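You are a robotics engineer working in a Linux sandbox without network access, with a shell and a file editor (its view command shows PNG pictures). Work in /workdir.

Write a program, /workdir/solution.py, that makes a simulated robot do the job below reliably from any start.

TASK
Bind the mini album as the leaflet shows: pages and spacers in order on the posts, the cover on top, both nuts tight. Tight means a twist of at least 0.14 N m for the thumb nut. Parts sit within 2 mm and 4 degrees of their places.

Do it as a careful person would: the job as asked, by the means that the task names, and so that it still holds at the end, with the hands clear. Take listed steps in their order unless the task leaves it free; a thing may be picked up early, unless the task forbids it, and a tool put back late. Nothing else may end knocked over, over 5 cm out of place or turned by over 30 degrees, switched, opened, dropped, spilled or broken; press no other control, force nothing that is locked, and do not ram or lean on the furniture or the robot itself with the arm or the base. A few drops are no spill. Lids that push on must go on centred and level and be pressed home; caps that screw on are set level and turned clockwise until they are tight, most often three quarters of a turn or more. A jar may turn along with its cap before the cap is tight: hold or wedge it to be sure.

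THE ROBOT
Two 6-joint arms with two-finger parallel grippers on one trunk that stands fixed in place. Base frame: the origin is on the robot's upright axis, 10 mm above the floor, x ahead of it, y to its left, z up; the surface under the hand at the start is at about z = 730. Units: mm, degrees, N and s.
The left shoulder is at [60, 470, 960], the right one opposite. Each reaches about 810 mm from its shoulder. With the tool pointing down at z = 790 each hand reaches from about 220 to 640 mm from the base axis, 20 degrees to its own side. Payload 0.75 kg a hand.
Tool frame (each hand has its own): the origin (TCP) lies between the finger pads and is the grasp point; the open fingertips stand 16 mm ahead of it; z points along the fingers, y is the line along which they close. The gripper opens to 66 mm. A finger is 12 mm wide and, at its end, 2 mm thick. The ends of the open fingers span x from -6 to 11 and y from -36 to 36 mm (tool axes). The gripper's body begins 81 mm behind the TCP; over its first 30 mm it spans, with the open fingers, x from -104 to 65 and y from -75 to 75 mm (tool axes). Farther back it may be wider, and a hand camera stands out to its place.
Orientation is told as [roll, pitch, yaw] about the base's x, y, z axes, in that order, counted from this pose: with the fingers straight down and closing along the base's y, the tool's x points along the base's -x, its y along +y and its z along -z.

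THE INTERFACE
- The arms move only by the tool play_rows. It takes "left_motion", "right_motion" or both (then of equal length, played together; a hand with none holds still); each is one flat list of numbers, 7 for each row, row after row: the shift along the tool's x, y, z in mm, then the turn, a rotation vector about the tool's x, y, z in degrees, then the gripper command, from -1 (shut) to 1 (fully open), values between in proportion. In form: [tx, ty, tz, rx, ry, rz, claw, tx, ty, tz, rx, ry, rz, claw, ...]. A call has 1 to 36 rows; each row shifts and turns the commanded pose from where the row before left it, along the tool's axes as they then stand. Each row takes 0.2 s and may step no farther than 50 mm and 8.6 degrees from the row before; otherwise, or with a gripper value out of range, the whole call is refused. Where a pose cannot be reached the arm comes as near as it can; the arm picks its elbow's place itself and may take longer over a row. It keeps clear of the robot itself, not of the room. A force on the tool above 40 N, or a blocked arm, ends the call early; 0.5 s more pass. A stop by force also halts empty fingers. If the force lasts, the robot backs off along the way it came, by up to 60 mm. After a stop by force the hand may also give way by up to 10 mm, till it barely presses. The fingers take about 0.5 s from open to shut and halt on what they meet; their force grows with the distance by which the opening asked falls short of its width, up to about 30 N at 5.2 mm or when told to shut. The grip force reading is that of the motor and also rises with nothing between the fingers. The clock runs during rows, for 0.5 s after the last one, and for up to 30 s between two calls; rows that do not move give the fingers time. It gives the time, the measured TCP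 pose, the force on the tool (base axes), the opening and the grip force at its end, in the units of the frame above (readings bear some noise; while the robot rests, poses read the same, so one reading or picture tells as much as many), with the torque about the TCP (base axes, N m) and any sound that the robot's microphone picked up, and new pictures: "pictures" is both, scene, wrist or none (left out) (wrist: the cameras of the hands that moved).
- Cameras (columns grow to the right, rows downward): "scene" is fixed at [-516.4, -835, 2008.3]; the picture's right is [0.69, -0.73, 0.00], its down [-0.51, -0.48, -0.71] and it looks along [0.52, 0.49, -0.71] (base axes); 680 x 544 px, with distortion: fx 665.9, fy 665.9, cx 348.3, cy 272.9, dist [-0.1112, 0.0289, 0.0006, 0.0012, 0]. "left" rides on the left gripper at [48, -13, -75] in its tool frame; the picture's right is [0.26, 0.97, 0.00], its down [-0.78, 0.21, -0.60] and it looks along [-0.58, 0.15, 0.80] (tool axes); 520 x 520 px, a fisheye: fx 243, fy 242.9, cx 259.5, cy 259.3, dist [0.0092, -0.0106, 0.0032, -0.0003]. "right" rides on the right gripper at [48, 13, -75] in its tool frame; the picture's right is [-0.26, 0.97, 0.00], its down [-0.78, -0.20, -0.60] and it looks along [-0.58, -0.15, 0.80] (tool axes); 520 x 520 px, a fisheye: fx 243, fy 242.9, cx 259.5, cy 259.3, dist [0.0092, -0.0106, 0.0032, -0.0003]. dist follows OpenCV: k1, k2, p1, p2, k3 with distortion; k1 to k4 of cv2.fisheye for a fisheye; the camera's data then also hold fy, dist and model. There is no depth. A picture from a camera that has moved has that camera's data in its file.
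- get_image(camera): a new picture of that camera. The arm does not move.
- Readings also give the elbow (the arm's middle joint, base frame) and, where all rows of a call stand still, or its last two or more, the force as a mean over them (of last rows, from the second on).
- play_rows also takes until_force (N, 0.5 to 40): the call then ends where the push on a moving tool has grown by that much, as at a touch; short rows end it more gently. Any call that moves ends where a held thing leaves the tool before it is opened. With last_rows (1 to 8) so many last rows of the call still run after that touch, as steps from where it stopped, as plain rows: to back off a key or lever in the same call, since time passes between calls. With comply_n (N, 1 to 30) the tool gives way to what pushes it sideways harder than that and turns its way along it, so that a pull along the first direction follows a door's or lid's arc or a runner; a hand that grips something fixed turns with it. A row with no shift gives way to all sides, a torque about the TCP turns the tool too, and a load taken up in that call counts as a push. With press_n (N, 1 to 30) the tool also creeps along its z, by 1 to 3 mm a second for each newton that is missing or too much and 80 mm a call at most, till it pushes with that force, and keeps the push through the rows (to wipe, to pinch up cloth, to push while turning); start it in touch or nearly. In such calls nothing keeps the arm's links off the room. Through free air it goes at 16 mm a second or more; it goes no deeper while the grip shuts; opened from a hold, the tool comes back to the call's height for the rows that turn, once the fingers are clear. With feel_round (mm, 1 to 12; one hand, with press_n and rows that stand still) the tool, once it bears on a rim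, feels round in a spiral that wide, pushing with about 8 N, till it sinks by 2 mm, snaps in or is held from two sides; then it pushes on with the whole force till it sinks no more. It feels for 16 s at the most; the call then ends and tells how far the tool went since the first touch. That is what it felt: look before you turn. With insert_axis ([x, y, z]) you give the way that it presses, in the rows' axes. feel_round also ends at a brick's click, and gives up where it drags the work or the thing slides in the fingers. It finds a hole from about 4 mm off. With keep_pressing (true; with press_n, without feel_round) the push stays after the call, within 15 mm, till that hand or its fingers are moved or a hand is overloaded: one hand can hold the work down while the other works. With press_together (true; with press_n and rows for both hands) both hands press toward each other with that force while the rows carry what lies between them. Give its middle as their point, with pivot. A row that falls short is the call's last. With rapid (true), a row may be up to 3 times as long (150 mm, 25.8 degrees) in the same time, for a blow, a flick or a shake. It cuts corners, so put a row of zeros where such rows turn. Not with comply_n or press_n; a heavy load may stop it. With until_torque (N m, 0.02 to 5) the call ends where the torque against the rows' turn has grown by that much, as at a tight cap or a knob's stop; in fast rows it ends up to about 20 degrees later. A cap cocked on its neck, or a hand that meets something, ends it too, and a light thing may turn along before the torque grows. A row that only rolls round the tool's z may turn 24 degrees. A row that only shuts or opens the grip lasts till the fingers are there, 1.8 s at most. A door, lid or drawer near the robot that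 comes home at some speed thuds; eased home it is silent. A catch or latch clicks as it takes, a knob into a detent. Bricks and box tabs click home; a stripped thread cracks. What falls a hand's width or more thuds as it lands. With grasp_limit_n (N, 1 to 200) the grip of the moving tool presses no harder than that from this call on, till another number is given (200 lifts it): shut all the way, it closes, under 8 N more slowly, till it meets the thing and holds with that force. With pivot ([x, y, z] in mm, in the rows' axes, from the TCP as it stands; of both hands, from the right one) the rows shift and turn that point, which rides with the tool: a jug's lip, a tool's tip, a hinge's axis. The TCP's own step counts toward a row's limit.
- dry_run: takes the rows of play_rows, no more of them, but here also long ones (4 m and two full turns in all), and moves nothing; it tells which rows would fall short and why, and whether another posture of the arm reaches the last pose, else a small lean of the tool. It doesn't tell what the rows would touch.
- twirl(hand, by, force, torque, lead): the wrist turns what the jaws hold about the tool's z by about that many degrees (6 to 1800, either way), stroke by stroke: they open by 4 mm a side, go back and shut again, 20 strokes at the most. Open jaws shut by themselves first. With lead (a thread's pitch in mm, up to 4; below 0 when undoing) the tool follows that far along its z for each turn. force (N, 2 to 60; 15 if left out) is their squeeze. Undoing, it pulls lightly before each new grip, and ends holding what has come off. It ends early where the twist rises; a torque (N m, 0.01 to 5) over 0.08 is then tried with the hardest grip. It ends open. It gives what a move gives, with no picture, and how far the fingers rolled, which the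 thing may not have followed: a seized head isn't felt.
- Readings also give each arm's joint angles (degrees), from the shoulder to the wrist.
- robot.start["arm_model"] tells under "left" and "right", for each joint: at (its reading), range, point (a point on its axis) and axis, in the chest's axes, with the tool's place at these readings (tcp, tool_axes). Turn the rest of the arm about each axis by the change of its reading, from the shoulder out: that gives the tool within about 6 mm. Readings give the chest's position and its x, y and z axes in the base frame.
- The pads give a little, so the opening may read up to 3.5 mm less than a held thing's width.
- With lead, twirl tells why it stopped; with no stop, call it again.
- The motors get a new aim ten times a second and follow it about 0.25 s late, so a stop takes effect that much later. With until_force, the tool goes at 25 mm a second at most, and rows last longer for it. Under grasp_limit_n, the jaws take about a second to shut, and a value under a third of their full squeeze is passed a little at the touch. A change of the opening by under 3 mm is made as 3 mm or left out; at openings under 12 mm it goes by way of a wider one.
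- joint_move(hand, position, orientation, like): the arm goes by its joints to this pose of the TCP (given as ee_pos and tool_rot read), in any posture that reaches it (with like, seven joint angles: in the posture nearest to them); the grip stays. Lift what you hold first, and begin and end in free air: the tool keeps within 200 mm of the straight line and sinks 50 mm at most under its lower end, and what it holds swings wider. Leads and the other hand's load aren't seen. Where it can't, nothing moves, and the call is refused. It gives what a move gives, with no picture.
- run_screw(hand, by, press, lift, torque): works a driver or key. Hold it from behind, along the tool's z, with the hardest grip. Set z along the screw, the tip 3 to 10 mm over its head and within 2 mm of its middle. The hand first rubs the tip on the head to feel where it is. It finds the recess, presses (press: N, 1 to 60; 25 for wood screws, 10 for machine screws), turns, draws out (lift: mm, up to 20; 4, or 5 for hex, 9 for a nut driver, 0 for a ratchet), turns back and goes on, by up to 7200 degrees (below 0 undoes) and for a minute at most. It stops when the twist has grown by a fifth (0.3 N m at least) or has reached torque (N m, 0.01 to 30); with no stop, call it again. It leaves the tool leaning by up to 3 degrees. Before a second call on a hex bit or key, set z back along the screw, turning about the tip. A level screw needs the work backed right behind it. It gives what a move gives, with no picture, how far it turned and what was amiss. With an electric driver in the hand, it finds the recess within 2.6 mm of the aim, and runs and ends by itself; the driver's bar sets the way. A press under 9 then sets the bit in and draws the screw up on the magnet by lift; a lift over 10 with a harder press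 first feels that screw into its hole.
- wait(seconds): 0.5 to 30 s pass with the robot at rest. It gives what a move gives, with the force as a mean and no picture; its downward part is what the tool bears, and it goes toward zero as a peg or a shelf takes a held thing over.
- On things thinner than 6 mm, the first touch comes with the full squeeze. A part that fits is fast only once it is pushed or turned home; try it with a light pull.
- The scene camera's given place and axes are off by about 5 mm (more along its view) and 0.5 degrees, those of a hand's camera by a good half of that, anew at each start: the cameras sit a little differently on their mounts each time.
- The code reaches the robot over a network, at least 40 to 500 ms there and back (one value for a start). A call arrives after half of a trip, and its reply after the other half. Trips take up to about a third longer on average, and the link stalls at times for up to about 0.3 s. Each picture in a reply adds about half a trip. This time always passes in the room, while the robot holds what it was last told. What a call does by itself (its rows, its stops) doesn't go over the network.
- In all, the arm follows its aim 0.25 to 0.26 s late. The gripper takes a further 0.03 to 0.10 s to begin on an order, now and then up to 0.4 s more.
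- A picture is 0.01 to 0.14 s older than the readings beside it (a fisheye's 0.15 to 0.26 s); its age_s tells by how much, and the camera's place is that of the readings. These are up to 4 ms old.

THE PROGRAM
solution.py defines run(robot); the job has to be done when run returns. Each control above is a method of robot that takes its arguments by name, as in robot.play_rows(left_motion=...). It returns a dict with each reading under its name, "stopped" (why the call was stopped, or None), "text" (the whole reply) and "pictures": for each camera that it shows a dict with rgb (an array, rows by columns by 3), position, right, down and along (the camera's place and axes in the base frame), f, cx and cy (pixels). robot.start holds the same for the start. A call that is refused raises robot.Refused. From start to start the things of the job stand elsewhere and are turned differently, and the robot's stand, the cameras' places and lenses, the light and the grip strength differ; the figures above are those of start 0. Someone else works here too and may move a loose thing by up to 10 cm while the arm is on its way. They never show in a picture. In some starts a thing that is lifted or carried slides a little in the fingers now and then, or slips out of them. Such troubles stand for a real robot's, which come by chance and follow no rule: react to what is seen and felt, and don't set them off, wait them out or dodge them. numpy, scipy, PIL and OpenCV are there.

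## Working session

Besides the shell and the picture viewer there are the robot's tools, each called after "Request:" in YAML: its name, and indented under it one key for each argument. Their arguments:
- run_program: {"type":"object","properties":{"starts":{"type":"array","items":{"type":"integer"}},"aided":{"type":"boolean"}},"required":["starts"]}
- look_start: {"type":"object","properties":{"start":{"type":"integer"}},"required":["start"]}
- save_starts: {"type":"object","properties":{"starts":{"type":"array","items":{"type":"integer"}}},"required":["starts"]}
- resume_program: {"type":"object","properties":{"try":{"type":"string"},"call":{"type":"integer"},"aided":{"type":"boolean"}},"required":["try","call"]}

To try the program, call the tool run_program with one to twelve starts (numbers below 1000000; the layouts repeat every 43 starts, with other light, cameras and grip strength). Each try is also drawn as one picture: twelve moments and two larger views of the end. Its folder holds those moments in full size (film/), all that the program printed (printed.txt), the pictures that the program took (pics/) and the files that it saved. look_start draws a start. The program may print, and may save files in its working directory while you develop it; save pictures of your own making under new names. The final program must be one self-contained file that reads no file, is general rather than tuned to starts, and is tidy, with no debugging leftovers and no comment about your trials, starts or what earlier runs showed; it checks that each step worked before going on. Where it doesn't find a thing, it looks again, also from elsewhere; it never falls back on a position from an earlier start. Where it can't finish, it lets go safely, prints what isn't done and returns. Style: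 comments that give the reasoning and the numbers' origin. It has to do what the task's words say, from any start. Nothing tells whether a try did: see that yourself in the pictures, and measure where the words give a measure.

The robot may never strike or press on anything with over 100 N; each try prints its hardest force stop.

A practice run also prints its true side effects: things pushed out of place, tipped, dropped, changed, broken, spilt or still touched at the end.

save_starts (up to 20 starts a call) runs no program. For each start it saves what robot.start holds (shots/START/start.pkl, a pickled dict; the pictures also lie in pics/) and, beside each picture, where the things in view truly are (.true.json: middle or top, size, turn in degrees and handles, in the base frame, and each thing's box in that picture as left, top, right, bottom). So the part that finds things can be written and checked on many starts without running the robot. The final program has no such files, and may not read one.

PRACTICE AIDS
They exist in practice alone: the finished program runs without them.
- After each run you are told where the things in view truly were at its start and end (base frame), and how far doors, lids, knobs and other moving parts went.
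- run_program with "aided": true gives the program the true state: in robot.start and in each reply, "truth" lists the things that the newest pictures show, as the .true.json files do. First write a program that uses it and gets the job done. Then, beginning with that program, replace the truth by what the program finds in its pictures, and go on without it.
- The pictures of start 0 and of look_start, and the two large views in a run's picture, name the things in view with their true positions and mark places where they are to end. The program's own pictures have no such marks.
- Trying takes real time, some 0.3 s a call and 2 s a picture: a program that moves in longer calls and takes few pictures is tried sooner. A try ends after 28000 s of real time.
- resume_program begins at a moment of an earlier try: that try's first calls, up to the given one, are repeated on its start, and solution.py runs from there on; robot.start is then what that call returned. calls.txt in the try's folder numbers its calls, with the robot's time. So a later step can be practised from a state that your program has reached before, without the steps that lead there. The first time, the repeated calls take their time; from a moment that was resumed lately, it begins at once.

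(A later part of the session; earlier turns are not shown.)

View /workdir/dev/a.png

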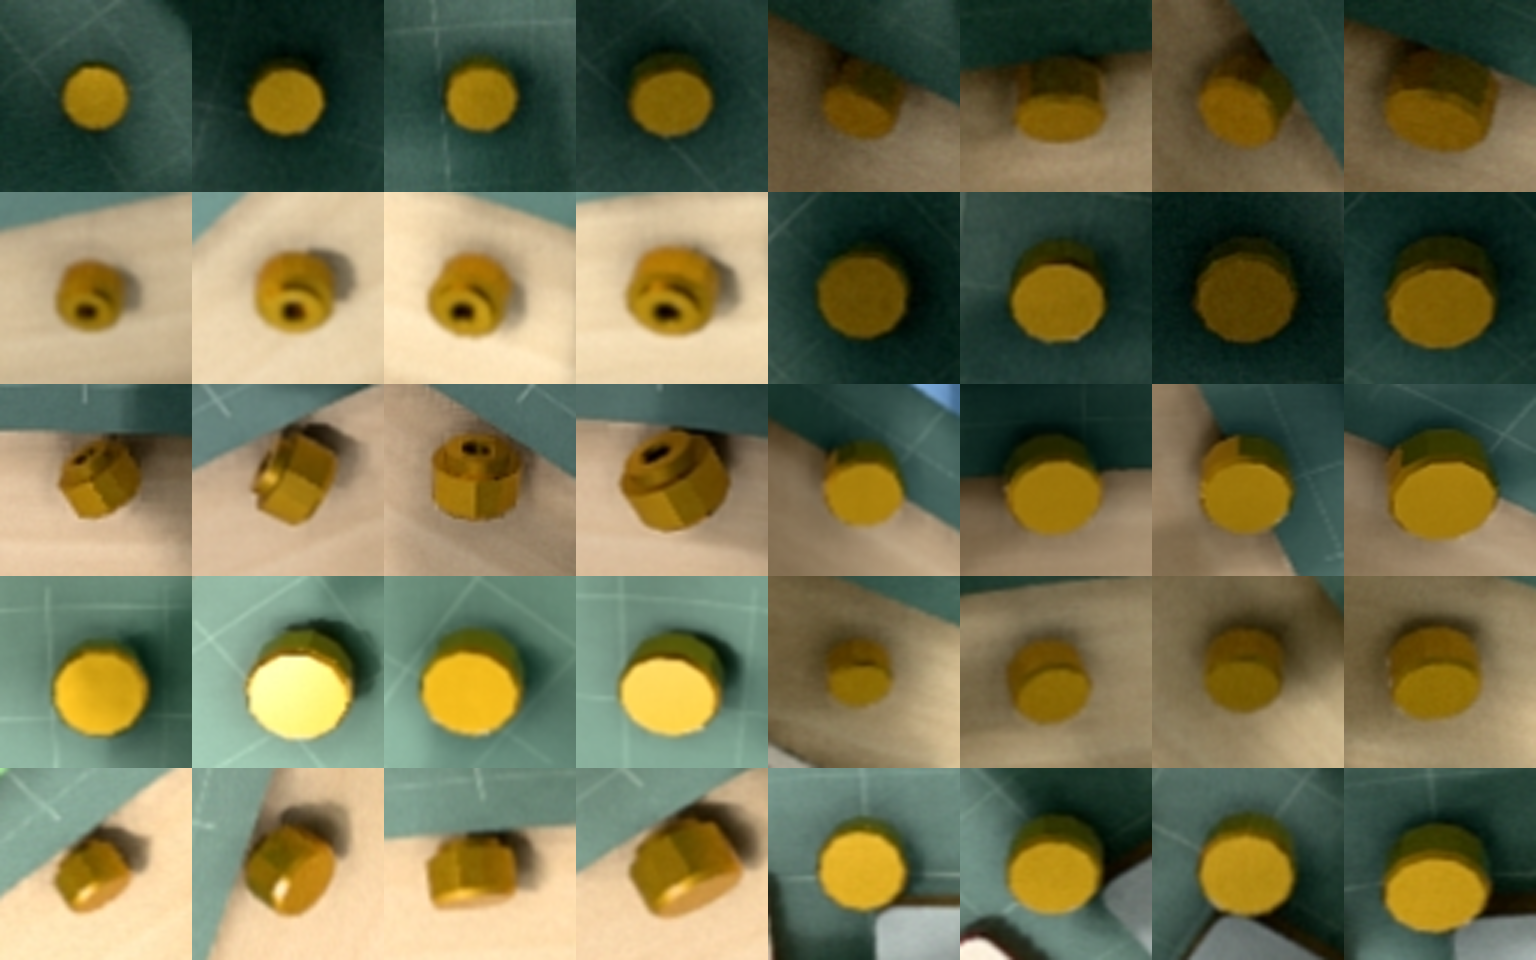

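View /workdir/dev/b.png

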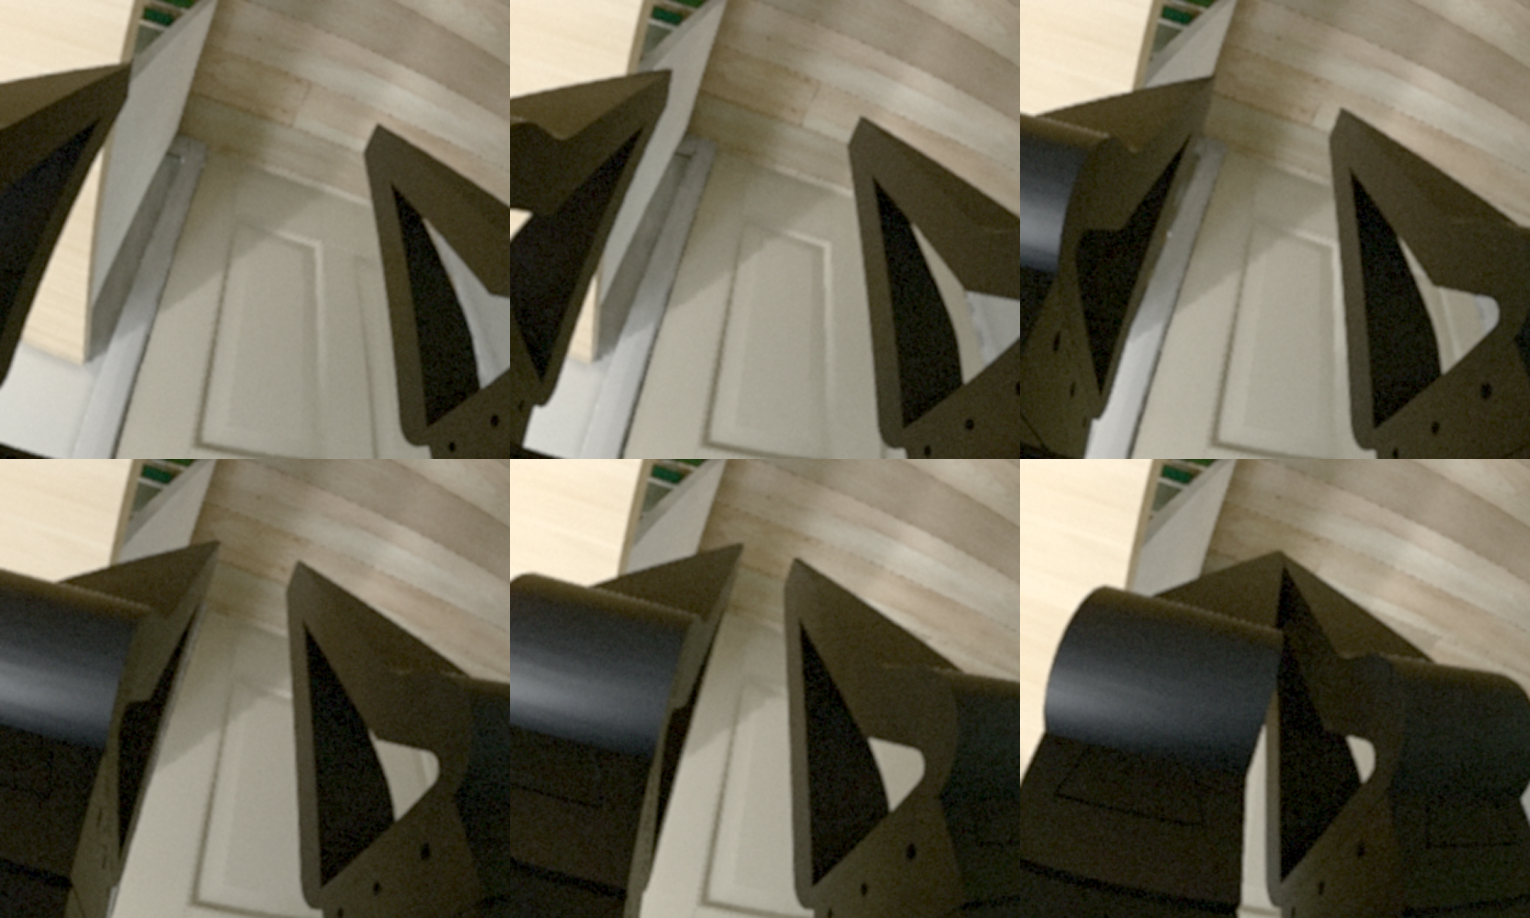

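```bash
cd /workdir && ls -la . src dev runs && cat src/a_geom.py && cat dev/base0.py
```

```text
.:
total 36
drwxr-xr-x  8 agent agent 4096 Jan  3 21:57 .
drwxr-xr-x 22 root  root  4096 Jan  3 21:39 ..
drwxr-xr-x  2 agent agent 4096 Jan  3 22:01 dev
drwxr-xr-x  2 agent agent 4096 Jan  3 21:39 pics
drwxr-xr-x 12 agent agent 4096 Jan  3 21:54 runs
drwxr-xr-x 32 agent agent 4096 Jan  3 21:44 shots
-rw-r--r--  1 agent agent 3852 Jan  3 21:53 solution.py
drwxr-xr-x  2 agent agent 4096 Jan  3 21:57 src
drwxr-xr-x  3 agent agent 4096 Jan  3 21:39 start0

dev:
total 111224
drwxr-xr-x 2 agent agent     4096 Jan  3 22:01 .
drwxr-xr-x 8 agent agent     4096 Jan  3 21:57 ..
-rw-r--r-- 1 agent agent  1342223 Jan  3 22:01 a.png
-rw-r--r-- 1 agent agent  1801335 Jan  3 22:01 b.png
-rw-r--r-- 1 agent agent     1965 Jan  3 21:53 base0.py
-rw-r--r-- 1 agent agent  3047088 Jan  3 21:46 m0.png
-rw-r--r-- 1 agent agent  2244714 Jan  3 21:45 m1.png
-rw-r--r-- 1 agent agent      666 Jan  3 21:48 mont.py
-rw-r--r-- 1 agent agent  2656006 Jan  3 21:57 o0.png
-rw-r--r-- 1 agent agent  2259987 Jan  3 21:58 o20.png
-rw-r--r-- 1 agent agent  2452476 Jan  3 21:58 o22.png
-rw-r--r-- 1 agent agent  2401204 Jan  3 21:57 o5.png
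-rw-r--r-- 1 agent agent  2312357 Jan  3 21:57 o6.png
-rw-r--r-- 1 agent agent    54363 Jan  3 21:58 poses1.pkl
-rw-r--r-- 1 agent agent   182011 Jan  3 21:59 poses2.pkl
-rw-r--r-- 1 agent agent     2308 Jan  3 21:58 t10.py
-rw-r--r-- 1 agent agent     1601 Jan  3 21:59 t11.py
-rw-r--r-- 1 agent agent     1908 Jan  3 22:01 t12.py
-rw-r--r-- 1 agent agent      961 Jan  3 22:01 t13.py
-rw-r--r-- 1 agent agent      882 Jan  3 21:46 t3.py
-rw-r--r-- 1 agent agent     1467 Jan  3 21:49 t4.py
-rw-r--r-- 1 agent agent      896 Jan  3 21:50 t5.py
-rw-r--r-- 1 agent agent     1213 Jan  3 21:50 t6.py
-rw-r--r-- 1 agent agent      571 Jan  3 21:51 t7.py
-rw-r--r-- 1 agent agent     1718 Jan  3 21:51 t8.py
-rw-r--r-- 1 agent agent      843 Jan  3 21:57 t9.py
-rw-r--r-- 1 agent agent      959 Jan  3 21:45 tab.py
-rw-r--r-- 1 agent agent      845 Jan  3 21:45 tab2.py
-rw-r--r-- 1 agent agent     1122 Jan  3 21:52 tab3.py
-rw-r--r-- 1 agent agent 93030622 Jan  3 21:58 tex.pkl
-rw-r--r-- 1 agent agent     1035 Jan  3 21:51 v0.py
-rw-r--r-- 1 agent agent     6119 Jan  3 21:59 v1.py

runs:
total 48
drwxr-xr-x 12 agent agent 4096 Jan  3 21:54 .
drwxr-xr-x  8 agent agent 4096 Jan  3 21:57 ..
drwxr-xr-x  3 agent agent 4096 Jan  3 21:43 002_start1
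drwxr-xr-x  3 agent agent 4096 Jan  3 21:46 004_start19
drwxr-xr-x  4 agent agent 4096 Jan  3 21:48 005_start2
drwxr-xr-x  4 agent agent 4096 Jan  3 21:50 006_start2
drwxr-xr-x  4 agent agent 4096 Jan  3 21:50 006_start3
drwxr-xr-x  4 agent agent 4096 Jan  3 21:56 007_start0
drwxr-xr-x  4 agent agent 4096 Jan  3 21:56 007_start20
drwxr-xr-x  4 agent agent 4096 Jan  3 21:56 007_start22
drwxr-xr-x  4 agent agent 4096 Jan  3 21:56 007_start5
drwxr-xr-x  4 agent agent 4096 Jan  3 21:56 007_start6

src:
total 12
drwxr-xr-x 2 agent agent 4096 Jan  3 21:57 .
drwxr-xr-x 8 agent agent 4096 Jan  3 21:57 ..
-rw-r--r-- 1 agent agent 1185 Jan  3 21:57 a_geom.py
import cv2
import numpy as np
from scipy.ndimage import gaussian_filter1d, maximum_filter1d
from scipy.optimize import least_squares
from scipy.spatial.transform import Rotation

inv, norm = np.linalg.inv, np.linalg.norm
UP = np.array([0.0, 0.0, 1.0])


# ---------------------------------------------------------------- poses (4 x 4; mm, degrees)

def pose(x=0.0, y=0.0, z=0.0, turn=(0.0, 0.0, 0.0)):
    m = np.eye(4)
    m[:3, :3] = cv2.Rodrigues(np.radians(np.asarray(turn, float)))[0]
    m[:3, 3] = x, y, z
    return m


def rot_x(a):
    return pose(turn=(a, 0, 0))


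def rot_y(a):
    return pose(turn=(0, a, 0))


def rot_z(a):
    return pose(turn=(0, 0, a))


def from_six(v):
    return pose(*v[:3], turn=v[3:])


def to_six(m):
    return np.r_[m[:3, 3], Rotation.from_matrix(m[:3, :3]).as_rotvec(degrees=True)]


def apply(m, points):
    return np.asarray(points, float) @ m[:3, :3].T + m[:3, 3]


def yaw_of(m):
    return np.degrees(np.arctan2(m[1, 0], m[0, 0]))


def tilt_of(m):
    return np.degrees(np.arccos(np.clip(m[2, 2], -1, 1)))


def wrap(a):
    return (a + 180) % 360 - 180


def unit(v):
    return v / np.maximum(norm(v, axis=-1, keepdims=True), 1e-9)
import pickle, time, os, sys
import numpy as np
from scipy.spatial.transform import Rotation as Ro
np.set_printoptions(suppress=True,precision=2,linewidth=200)
DOWN=np.diag([-1.,1,-1])
def rpy(r,p,y): return Ro.from_euler('xyz',[r,p,y],degrees=True).as_matrix()@DOWN
def rv(v): return Ro.from_rotvec(v,degrees=True).as_matrix()
LOG=[]
class Arm:
    def __init__(s,robot,h):
        s.r=robot;s.h=h;s.last=robot.start;s.grip=1.0
        s.cp,s.cR=s.pose()
    def pose(s):
        return np.array(s.last[s.h+'_ee_pos']),rpy(*s.last[s.h+'_tool_rot'])
    def cmd(s,p,R,step=30,hold=0,tag='',**kw):
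        p=np.array(p,float)
        w=Ro.from_matrix(s.cR.T@R).as_rotvec(degrees=True)
        n=int(max(1,np.ceil(np.linalg.norm(p-s.cp)/step),np.ceil(np.linalg.norm(w)/8)))
        rows=[];Rk=s.cR
        for k in range(n):
            rows+=list(Rk.T@(p-s.cp)/n)+list(w/n)+[s.grip]
            Rk=Rk@rv(w/n)
        rows+=[0,0,0,0,0,0,s.grip]*hold
        s.last=s.r.play_rows(**{s.h+'_motion':[float(x) for x in rows]},**kw)
        s.cp,s.cR=p,R
        mp,mR=s.pose()
        L=s.last
        pass
        LOG.append(dict(L,hand=s.h,cp=p,cR=R,tag=tag))
        return L
def save(): pickle.dump(LOG,open('log.pkl','wb'))
SIDE={'left':1,'right':-1}
def Rz(a): return rv([0,0,a])
def Ry(a): return rv([0,a,0])
def fk(h,q):
    s=-SIDE[h]
    R=Rz(s*q[0])@Ry(q[1]);p=np.array([60,470*SIDE[h],960.])+R@[59.55,0,300]
    R=R@Ry(q[2]);p=p+R@[0,0,300]
    R=R@Rz(s*q[3])@Ry(q[4])@Rz(s*q[5])
    return p+R@[0,0,199.75],R
def joints(L,h): return np.delete(np.array(L[h+'_joint angles']),2)
def jac(h,q):
    p,R=fk(h,q);J=np.zeros((6,6))
    for i in range(6):
        p2,R2=fk(h,q+np.eye(6)[i]*1e-3);J[:,i]=np.r_[p2-p,Ro.from_matrix(R2@R.T).as_rotvec(degrees=True)]*1e3
    return J
def ik(h,p,R,q):
    q=np.array(q,float)
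    for _ in range(6):
        p2,R2=fk(h,q);q+=np.linalg.solve(jac(h,q),np.r_[p-p2,Ro.from_matrix(R@R2.T).as_rotvec(degrees=True)])
    return q
```

```bash
cd /workdir && cat dev/v1.py && cat solution.py
```

```text
import sys,pickle,glob,time
sys.path.insert(0,'src')
from a_geom import *
np.set_printoptions(suppress=True,precision=2,linewidth=200)
def wr(f,im): cv2.imwrite(f,np.ascontiguousarray(im[...,::-1]))
def tile(ims,c):
    ims=list(ims)+[ims[0]*0]*(-len(ims)%c);return np.vstack([np.hstack(ims[i:i+c]) for i in range(0,len(ims),c)])
COL=dict(mat=(80,135,120),pad=(160,178,182),table=(225,195,150),blue=(95,155,215),yellow=(225,200,50),green=(100,190,100),brown=(170,125,75),cream=(235,225,190),red=(215,65,100),white=(240,240,225),brass=(190,150,30))
CN=list(COL)
class View:
    def __init__(s,p):
        s.p=p;s.rgb=p['rgb'];f=s.rgb.astype(np.float32)
        s.f=f
        s.log=np.log(cv2.GaussianBlur(f,(0,0),.7)+8)
        u,_,v=np.linalg.svd(np.c_[p['right'],p['down'],p['along']]);s.read=np.eye(4);s.read[:3,:3]=u@v;s.read[:3,3]=p['position']
    def project(s,X):
        p=s.p;k=p['dist'];r=np.hypot(X[...,0],X[...,1])+1e-9;t=np.arctan2(r,X[...,2]);t2=t*t
        d=t*(1+t2*(k[0]+t2*(k[1]+t2*(k[2]+t2*k[3]))))/r
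        return np.stack([p['cx']+p['f']*d*X[...,0],p['cy']+p['fy']*d*X[...,1]],-1)
    def at(s,im,uv,mode=cv2.INTER_LINEAR): return cv2.remap(im,uv.astype(np.float32),None,mode,borderMode=cv2.BORDER_REPLICATE)
def like(lg,col):
    d=lg-np.log(np.asarray(col)+8.);clip=lg>np.log(250.)
    lo=np.where(clip,9,d).min(-1);sp=np.maximum(d.max(-1)-lo,0)
    return np.exp(-(sp/.3)**2)*np.clip((d.max(-1)+1.9)/.5,0,1)
def seg(a,b,z,col,drop=0,step=4):
    a,b=np.array(a,float),np.array(b,float);n=max(2,int(norm(b-a)/step)+1);P=np.linspace(a,b,n);t=unit(b-a)
    return np.c_[P,np.tile([z,t[0],t[1],0,CN.index(col) if col else -1,drop],(n,1))]
def rect(cx,cy,w,h,z,col,drop=0,r=4,step=4):
    x0,x1,y0,y1=cx-w/2,cx+w/2,cy-h/2,cy+h/2
    return np.vstack([seg(a,b,z,col,drop,step) for a,b in(((x0+r,y0),(x1-r,y0)),((x1,y0+r),(x1,y1-r)),((x1-r,y1),(x0+r,y1)),((x0,y1-r),(x0,y0+r)))])
def page(col,tab,ph):
    E=rect(0,0,160,50,3,col,3);E=E[(E[:,1]>-24.9)|(abs(E[:,0]-tab)>22)]
    return np.vstack([E,seg((tab-16,-32),(tab+16,-32),3,col,3)]+[rect(x,-7.5,40,27,3+ph,'white',ph,2) for x in(-50.67,0,50.67)])
def cover():
    E=rect(0,0,160,50,3,'cream',3);E[E[:,1]>11,6]=CN.index('red');return np.vstack([E,seg((-78,11),(78,11),3,'red')])
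SH=dict(blue=page('blue',50,3),yellow=page('yellow',0,3),green=page('green',-50,0),cover=cover(),sp=rect(0,0,160,14,3,'brown',3,2),back=rect(0,0,160,50,3,'cream',3))
BOARD=np.vstack([rect(0,0,600,330,0,'mat',9,12,8),rect(0,60,200,110,8,'pad',8,7,6)])
SLOT=[('blue',205,110),('cover',205,20),('sp',205,-60),('green',-205,110),('yellow',-205,20),('sp',-205,-60),('back',0,60)]
def moved(M,E):
    E=E.copy();E[:,:3]=apply(M,E[:,:3]);E[:,3:6]=E[:,3:6]@M[:3,:3].T;return E
KIT=np.vstack([BOARD]+[moved(pose(x,y,8),SH[n]) for n,x,y in SLOT])
def geom(v,C,E,piv):
    X=apply(C,E[:,:3]);u=v.project(X);t=v.project(X+.1*E[:,3:6]@C[:3,:3].T)-u;sc=norm(t,axis=1)*10;t=unit(t);n=np.c_[-t[:,1],t[:,0]]
    G=np.stack([((v.project(X+.1*C[:3,k])-u)*n).sum(1)*10 for k in range(3)],1)
    J=np.c_[G,np.radians(np.cross(E[:,:3]-piv,G))]
    return u,t,n,J,sc
def nudge(C,d,piv): return C@pose(*piv)@from_six(d)@pose(*-piv)
def coarse(v,C,E,sig,piv,R=40,rng=np.random.default_rng(0)):
    u,t,n,J,sc=geom(v,C,E,piv);ok=norm(u-260,axis=1)<255;u,n,J,E,sc=u[ok],n[ok],J[ok],E[ok],sc[ok]
    s=np.arange(-R-2,R+3);lg=v.at(v.log,u[:,None]+n[:,None]*s[None,:,None])
    col=np.array(list(COL.values()))[E[:,6].astype(int)]
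    L=like(lg,col[:,None]);d=norm(lg[:,3:-1]-lg[:,1:-3],axis=-1)
    S=L[:,:-4]*(1-.7*L[:,4:]*(E[:,6:7]<CN.index('cream')))*np.tanh(d/.3)**2*np.minimum(sc,1)[:,None]
    mean=np.zeros(6);cov=np.diag(np.array(sig,float)**2);idx=np.arange(len(u))
    for it in range(9):
        D=rng.multivariate_normal(mean,cov,1500 if it<2 else 400);O=D@J.T
        w=max(.7,np.median(O.std(0))*.25);Sb=gaussian_filter1d(S,w,axis=1,mode='constant');Sb[:,[0,-1]]=0
        f=Sb[idx,np.clip(np.rint(O).astype(int)+R,0,2*R)].sum(1);b=D[np.argsort(-f)[:40]]
        mean=b.mean(0);cov=np.cov(b.T)*1.3
    return nudge(C,mean,piv),f.max()/np.minimum(sc,1).sum()
def measure(v,C,E,piv,R=3):
    u,t,n,J,sc=geom(v,C,E,piv);s=np.arange(-R-2,R+2.01,.25)
    pr=np.mean([v.at(v.f,u[:,None]+n[:,None]*s[None,:,None]+t[:,None]*k,cv2.INTER_CUBIC) for k in(-2,-1,0,1,2)],0)
    pr=np.maximum(pr,0);line=E[:,6]<0
    g=norm(pr[:,11:-5]-pr[:,5:-11],axis=-1)
    y=pr.mean(-1);g[line]=(y[:,8:-8]-(y[:,2:-14]+y[:,14:-2])/2)[line]
    g=gaussian_filter1d(g,1,axis=1,mode='nearest')
    k=g.argmax(1);ok=(k>0)&(k<g.shape[1]-1)&(norm(u-260,axis=1)<255);k=np.clip(k,1,g.shape[1]-2);i=np.arange(len(u))
    a,b,c=g[i,k-1],g[i,k],g[i,k+1];off=s[8+k]+.125*(a-c)/np.minimum(a-2*b+c,-1e-6)
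    col=np.array(list(COL.values()))[np.maximum(E[:,6],0).astype(int)]
    L=like(np.log(pr[i,k]+8),col)
    ok&=(L>.15)&np.where(line,(b>1.5)&(abs(y[i,k]-y[i,k+16])<2*b+2)&(like(np.log(pr[i,k+16]+8),col)>.15),b>10)
    side=-J[:,2]*E[:,7]
    return dict(u=u,n=n,J=J,off=off,ok=ok,side=side,b=b,sc=sc,cin=pr[i,k],cout=pr[i,k+16])
def fine(v,C,E,piv,sig=(20,20,20,10,10,10)):
    for R in(4,2.5,2):
        m=measure(v,C,E,piv,R);w0=m['ok']*np.where(m['side']>.3,.2,1)*np.minimum(m['sc'],1)
        A=np.c_[m['J'],np.sign(m['cin'].sum(1)-m['cout'].sum(1))*(E[:,6]>=0)];d=np.zeros(7)
        for c in(R/2,R/3,R/5,R/6,R/6):
            r=m['off']-A@d;w=w0/(1+(r/c)**2)**2
            H=A.T@(A*w[:,None])+np.diag(.1/np.r_[sig,.3]**2);d=np.linalg.solve(H,A.T@(w*m['off']))
        C=nudge(C,d[:6],piv)
    m['r']=r;m['bloom']=d[6];m['H']=H
    return C,m
def draw(v,C,E,m=None,im=None,col=(255,0,255)):
    im=v.rgb.copy() if im is None else im
    for i,u in enumerate(v.project(apply(C,E[:,:3]))):
        cv2.circle(im,tuple((u*16).astype(int)),12,col if m is None else ((0,255,0) if m['ok'][i] and abs(m['r'][i])<.6 else (255,0,0)),-1,cv2.LINE_AA,4)
    return im

GRID=np.vstack([seg((25.4*i,-156.63),(25.4*i,156.63),0,None,0,8.466) for i in range(-11,12)]+[seg((-283.63,25.4*i),(283.63,25.4*i),0,None,0,8.466) for i in range(-6,7)])
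GRID=GRID[(abs(GRID[:,0])>106)|(abs(GRID[:,1]-60)>61)]
MAT=np.vstack([BOARD,GRID])
import pickle, time, os, sys
import numpy as np
from scipy.spatial.transform import Rotation as Ro
np.set_printoptions(suppress=True,precision=2,linewidth=200)
DOWN=np.diag([-1.,1,-1])
def rpy(r,p,y): return Ro.from_euler('xyz',[r,p,y],degrees=True).as_matrix()@DOWN
def rv(v): return Ro.from_rotvec(v,degrees=True).as_matrix()
LOG=[]
class Arm:
    def __init__(s,robot,h):
        s.r=robot;s.h=h;s.last=robot.start;s.grip=1.0
        s.cp,s.cR=s.pose()
    def pose(s):
        return np.array(s.last[s.h+'_ee_pos']),rpy(*s.last[s.h+'_tool_rot'])
    def cmd(s,p,R,step=30,hold=0,tag='',**kw):
        p=np.array(p,float)
        w=Ro.from_matrix(s.cR.T@R).as_rotvec(degrees=True)
        n=int(max(1,np.ceil(np.linalg.norm(p-s.cp)/step),np.ceil(np.linalg.norm(w)/8)))
        rows=[];Rk=s.cR
        for k in range(n):
            rows+=list(Rk.T@(p-s.cp)/n)+list(w/n)+[s.grip]
            Rk=Rk@rv(w/n)
        rows+=[0,0,0,0,0,0,s.grip]*hold
        s.last=s.r.play_rows(**{s.h+'_motion':[float(x) for x in rows]},**kw)
        s.cp,s.cR=p,R
        mp,mR=s.pose()
        L=s.last
        pass
        LOG.append(dict(L,hand=s.h,cp=p,cR=R,tag=tag))
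        return L
def save(): pickle.dump(LOG,open('log.pkl','wb'))
SIDE={'left':1,'right':-1}
def Rz(a): return rv([0,0,a])
def Ry(a): return rv([0,a,0])
def fk(h,q):
    s=-SIDE[h]
    R=Rz(s*q[0])@Ry(q[1]);p=np.array([60,470*SIDE[h],960.])+R@[59.55,0,300]
    R=R@Ry(q[2]);p=p+R@[0,0,300]
    R=R@Rz(s*q[3])@Ry(q[4])@Rz(s*q[5])
    return p+R@[0,0,199.75],R
def joints(L,h): return np.delete(np.array(L[h+'_joint angles']),2)
def jac(h,q):
    p,R=fk(h,q);J=np.zeros((6,6))
    for i in range(6):
        p2,R2=fk(h,q+np.eye(6)[i]*1e-3);J[:,i]=np.r_[p2-p,Ro.from_matrix(R2@R.T).as_rotvec(degrees=True)]*1e3
    return J
def ik(h,p,R,q):
    q=np.array(q,float)
    for _ in range(6):
        p2,R2=fk(h,q);q+=np.linalg.solve(jac(h,q),np.r_[p-p2,Ro.from_matrix(R@R2.T).as_rotvec(degrees=True)])
    return q
def run(robot):
    LOG.append(robot.start)
    tr=robot.start['truth']
    b=[t for t in tr if t['name']=='album project board'][0]
    c=np.array(b['centre'][:2]+[b['foot_top_z'][1]]);yaw=b['yaw']+90;B=rv([0,0,yaw])
    A={h:Arm(robot,h) for h in('left','right')}
    rng=np.random.default_rng(int(c[0]))
    for h in A: A[h].cmd([330,330*SIDE[h],1000],rpy(0,0,-45*SIDE[h]),hold=1,pictures='both')
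    for h in A:
        a=A[h];s=SIDE[h];S=np.array([60,470*s,960])
        a.cmd([330,200*s,950],rpy(0,0,-90*s),hold=1,pictures='wrist')
        n=0
        while n<14:
            p=c+B@[rng.uniform(-130,90),s*rng.uniform(-60,260),rng.uniform(80,130)]
            R=rpy(0,0,yaw-s*90+rng.choice([0,0,1])*rng.uniform(-50,80)*s)@rv([0,-rng.choice([0,1])*rng.uniform(0,30),0])
            if np.linalg.norm(p-R[:,2]*200-S)>590 or p[0]<290 or p[0]>520: continue
            a.cmd(p,R,hold=1,pictures='wrist');n+=1
            if n in(5,10):
                for k in range(5): a.cmd(p+rng.normal(0,1,3)*[10,10,5]+[0,0,10],R@rv(rng.normal(0,1.5,3)),hold=1,pictures='wrist',tag='local')
        a.cmd([450,470*s,950],rpy(0,0,0),hold=1,pictures='wrist',tag='finger')
        for g in(0.5,0,-0.4,-0.6,-1,1):
            a.grip=g;a.cmd(a.cp,a.cR,hold=3,pictures='wrist',tag='finger')
        for t in tr:
            if t['name']=='thumb nut' and t['centre'][1]*s>0:
                n=np.array(t['centre']);az=np.degrees(np.arctan2(n[1]-S[1],n[0]-S[0]))
                for dy,tilt in((0,0),(-35,20),(35,20),(0,35)):
                    R=rpy(0,0,az+dy)@rv([0,-tilt,0]);p=n+[0,0,75]
                    while np.linalg.norm(p-R[:,2]*200-S)>590 or (B.T@(p-c))[0]>135+tilt: p=p-Rz(az)@[3,0,0]
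                    if p[0]<290: p[2]+=60
                    a.cmd(p+[0,0,30],R);a.cmd(p,R,hold=1,pictures='wrist',tag='nut');a.cmd(p+[0,0,50],R)
        a.cmd([330,330*s,1000],rpy(0,0,-45*s))
    save()
```

View /workdir/start0/pics/000_scene.png

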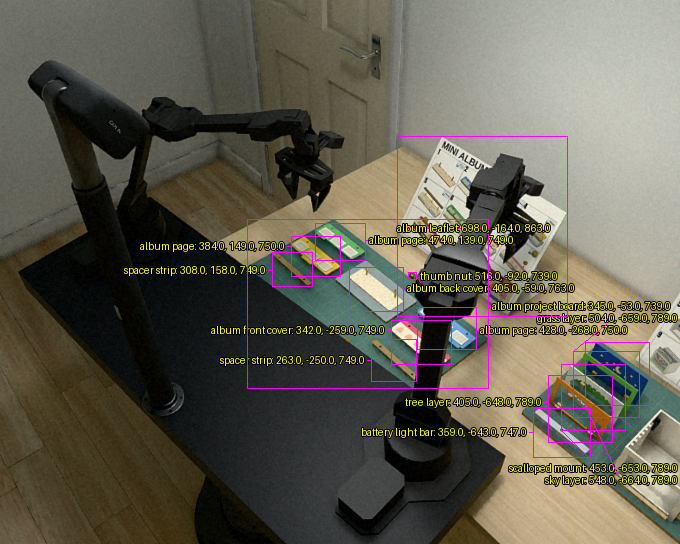

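View /workdir/start0/pics/000_left.png

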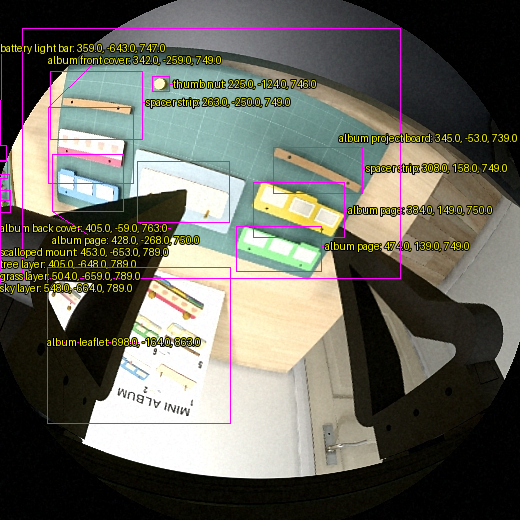

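```bash
cd /workdir && ls shots/0 shots/0/pics; python -c "
import json,glob
for f in sorted(glob.glob('shots/2/pics/*scene*.true.json')):
    for t in json.load(open(f)) if isinstance(json.load(open(f)),list) else json.load(open(f)).items(): print(t)
"; cat dev/tab3.py; cat dev/t12.py
```

```text
shots/0:
pics
start.pkl

shots/0/pics:
000_left.json
000_left.png
000_left.true.json
000_right.json
000_right.png
000_right.true.json
000_scene.json
000_scene.png
000_scene.true.json
('time_s', 0.0)
('things', [{'name': 'album back cover', 'centre': [484.0, -11.0, 771.0], 'size': [160.0, 50.0, 31.0], 'yaw': -93.0, 'tilt': 0, 'foot_top_z': [756.0, 787.0], 'box': [260, 257, 312, 333]}, {'name': 'album page', 'centre': [521.0, -218.0, 759.0], 'size': [160.0, 57.0, 6.0], 'yaw': -93.0, 'tilt': 0, 'foot_top_z': [756.0, 762.0], 'box': [265, 190, 312, 244]}, {'name': 'spacer strip', 'centre': [373.0, 199.0, 757.0], 'size': [160.0, 14.0, 3.0], 'yaw': -93.0, 'tilt': 0, 'foot_top_z': [756.0, 759.0], 'box': [320, 363, 352, 465]}, {'name': 'album page', 'centre': [450.0, 195.0, 759.0], 'size': [160.0, 57.0, 6.0], 'yaw': -93.0, 'tilt': 0, 'foot_top_z': [756.0, 762.0], 'box': [247, 354, 310, 457]}, {'name': 'spacer strip', 'centre': [354.0, -211.0, 757.0], 'size': [160.0, 14.0, 3.0], 'yaw': -93.0, 'tilt': 0, 'foot_top_z': [756.0, 759.0], 'box': [368, 198, 386, 254]}, {'name': 'album page', 'centre': [540.0, 191.0, 757.0], 'size': [160.0, 57.0, 3.0], 'yaw': -93.0, 'tilt': 0, 'foot_top_z': [756.0, 759.0], 'box': [181, 346, 252, 446]}, {'name': 'album front cover', 'centre': [434.0, -214.0, 757.0], 'size': [160.0, 50.0, 3.0], 'yaw': -93.0, 'tilt': 0, 'foot_top_z': [756.0, 759.0], 'box': [313, 194, 354, 250]}, {'name': 'thumb nut', 'centre': [273.0, -202.0, 755.0], 'size': [20.0, 20.0, 14.0], 'yaw':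 172.0, 'tilt': 0, 'foot_top_z': [748.0, 761.0], 'box': [416, 226, 426, 238]}, {'name': 'thumb nut', 'centre': [323.0, 217.0, 755.0], 'size': [20.0, 20.0, 14.0], 'yaw': -27.0, 'tilt': 0, 'foot_top_z': [748.0, 761.0], 'box': [366, 419, 381, 435]}, {'name': 'album project board', 'centre': [424.0, -9.0, 747.0], 'size': [600.0, 330.0, 17.0], 'yaw': -93.0, 'tilt': 0, 'foot_top_z': [739.0, 756.0], 'box': [158, 188, 436, 493]}])
import json,pickle,numpy as np
SL,SR=np.array([60,470]),np.array([60,-470])
for s in range(30):
    T={}
    for c in ['scene','left','right']:
        for t in json.load(open(f'shots/{s}/pics/000_{c}.true.json'))['things']:
            T[(t['name'],tuple(t['centre']))]=t
    b=[t for t in T.values() if t['name']=='album project board'][0]
    a=np.radians(b['yaw']);R=np.array([[np.cos(a),-np.sin(a)],[np.sin(a),np.cos(a)]])
    W=lambda x,y:R@[x,y]+b['centre'][:2]
    d=lambda p,S:int(np.linalg.norm(p-S))
    best=min((max(d(W(x,y),SL),d(W(x,y),SR)),x,y) for x in range(-200,201,5) for y in range(-125,-30,5) if abs(x)<=30 or y<=-115)
    mid=min((max(d(W(x,y),SL),d(W(x,y),SR)),x,y) for x in range(-30,31,5) for y in [-70])
    print(f"{s:2d} yaw {b['yaw']+90:4.0f} blue {d(W(205,110),SR)} cover {d(W(205,20),SR)} spR {d(W(205,-60),SR)} green {d(W(-205,110),SL)} yel {d(W(-205,20),SL)} spL {d(W(-205,-60),SL)} pad {d(W(0,60),SL)}/{d(W(0,60),SR)} site {best} {W(*best[1:]).round()} mid {mid[0]}",'nuts',[(min(d(np.array(t['centre'][:2]),S) for S in(SL,SR)),t['tilt']) for t in T.values() if t['name']=='thumb nut'])
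from v1 import *
res=pickle.load(open('dev/poses2.pkl','rb'))
SIDE={'left':1,'right':-1}
def fk(h,q):
    s=-SIDE[h]
    return pose(60,470*SIDE[h],960)@rot_z(s*q[0])@rot_y(q[1])@pose(59.55,0,300)@rot_y(q[2])@pose(0,0,300)@rot_z(s*q[3])@rot_y(q[4])@rot_z(s*q[5])@pose(0,0,199.75)
def tool(r):
    M=pose(*r['p']);M[:3,:3]=Rotation.from_euler('xyz',r['r'],degrees=True).as_matrix()@np.diag([-1.,1,-1]);return M
for s in(0,5,6,20,22):
  for h in SIDE:
    D=[r for r in res if r['s']==s and r['h']==h]
    X=np.array([to_six(inv(tool(r))@r['read']) for r in D]);Tc=from_six(X.mean(0))
    for r in D:
        r['T']=r['read']@inv(Tc);r['qq']=least_squares(lambda q:to_six(inv(fk(h,q))@r['T'])*[1,1,1,10,10,10],r['q']).x
    sg0=np.zeros(6)
    for i,r in enumerate(D): sg0=np.clip(sg0+(r['qq']-D[i-1]['qq'])/.1,-1,1)*(i>0 and r['k']==D[i-1]['k']+1);r['sg']=sg0
    D=[r for r in D if r['sg'].any()]
    if s==0: print(h,X.mean(0),X.std(0))
    def model(x,r,mode):
        q=r['qq'];a=np.radians([q[1]+11,q[1]+q[2],q[1]+q[2]+q[4]]);sn=np.sin(a)
        dq=x[12:18]*(mode>0)+(mode>1)*np.array([0,x[18]*(sn[0]+.6*sn[1]+.15*sn[2]),x[19]*(sn[1]+.25*sn[2]),x[20]*sn[1]*np.sin(np.radians(q[3]))*np.sin(np.radians(q[4])),x[21]*sn[2],0])+(mode>2)*x[22:28]*r['sg']
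        return from_six(x[:6]),fk(h,q+dq)@Tc@from_six(x[6:12])
    def resid(x,mode):
        o=[]
        for r in D:
            b,c=model(x,r,mode);o.append(to_six(r['C']@inv(r['B']@b)@c))
        return np.array(o)
    for mode in(3,):
        sg=np.r_[1,1,1,.02,.02,.5,3,3,3,.5,.5,.5,[3]*6,[2]*4,[2]*6]
        if mode==0: sg[:12]=10
        f=least_squares(lambda x:np.r_[(resid(x,mode)*[3,3,3,10,10,10]).ravel(),x/sg],np.zeros(28),max_nfev=6,method='trf',x_scale=10)
        print(s,h,mode,resid(f.x,mode).std(0),f.x[6:] if mode==3 else '')
    if 0:
        for r,e in zip(D,resid(f.x,3)):
            if r['tag']=='local':print('    ',r['k'],e)
```

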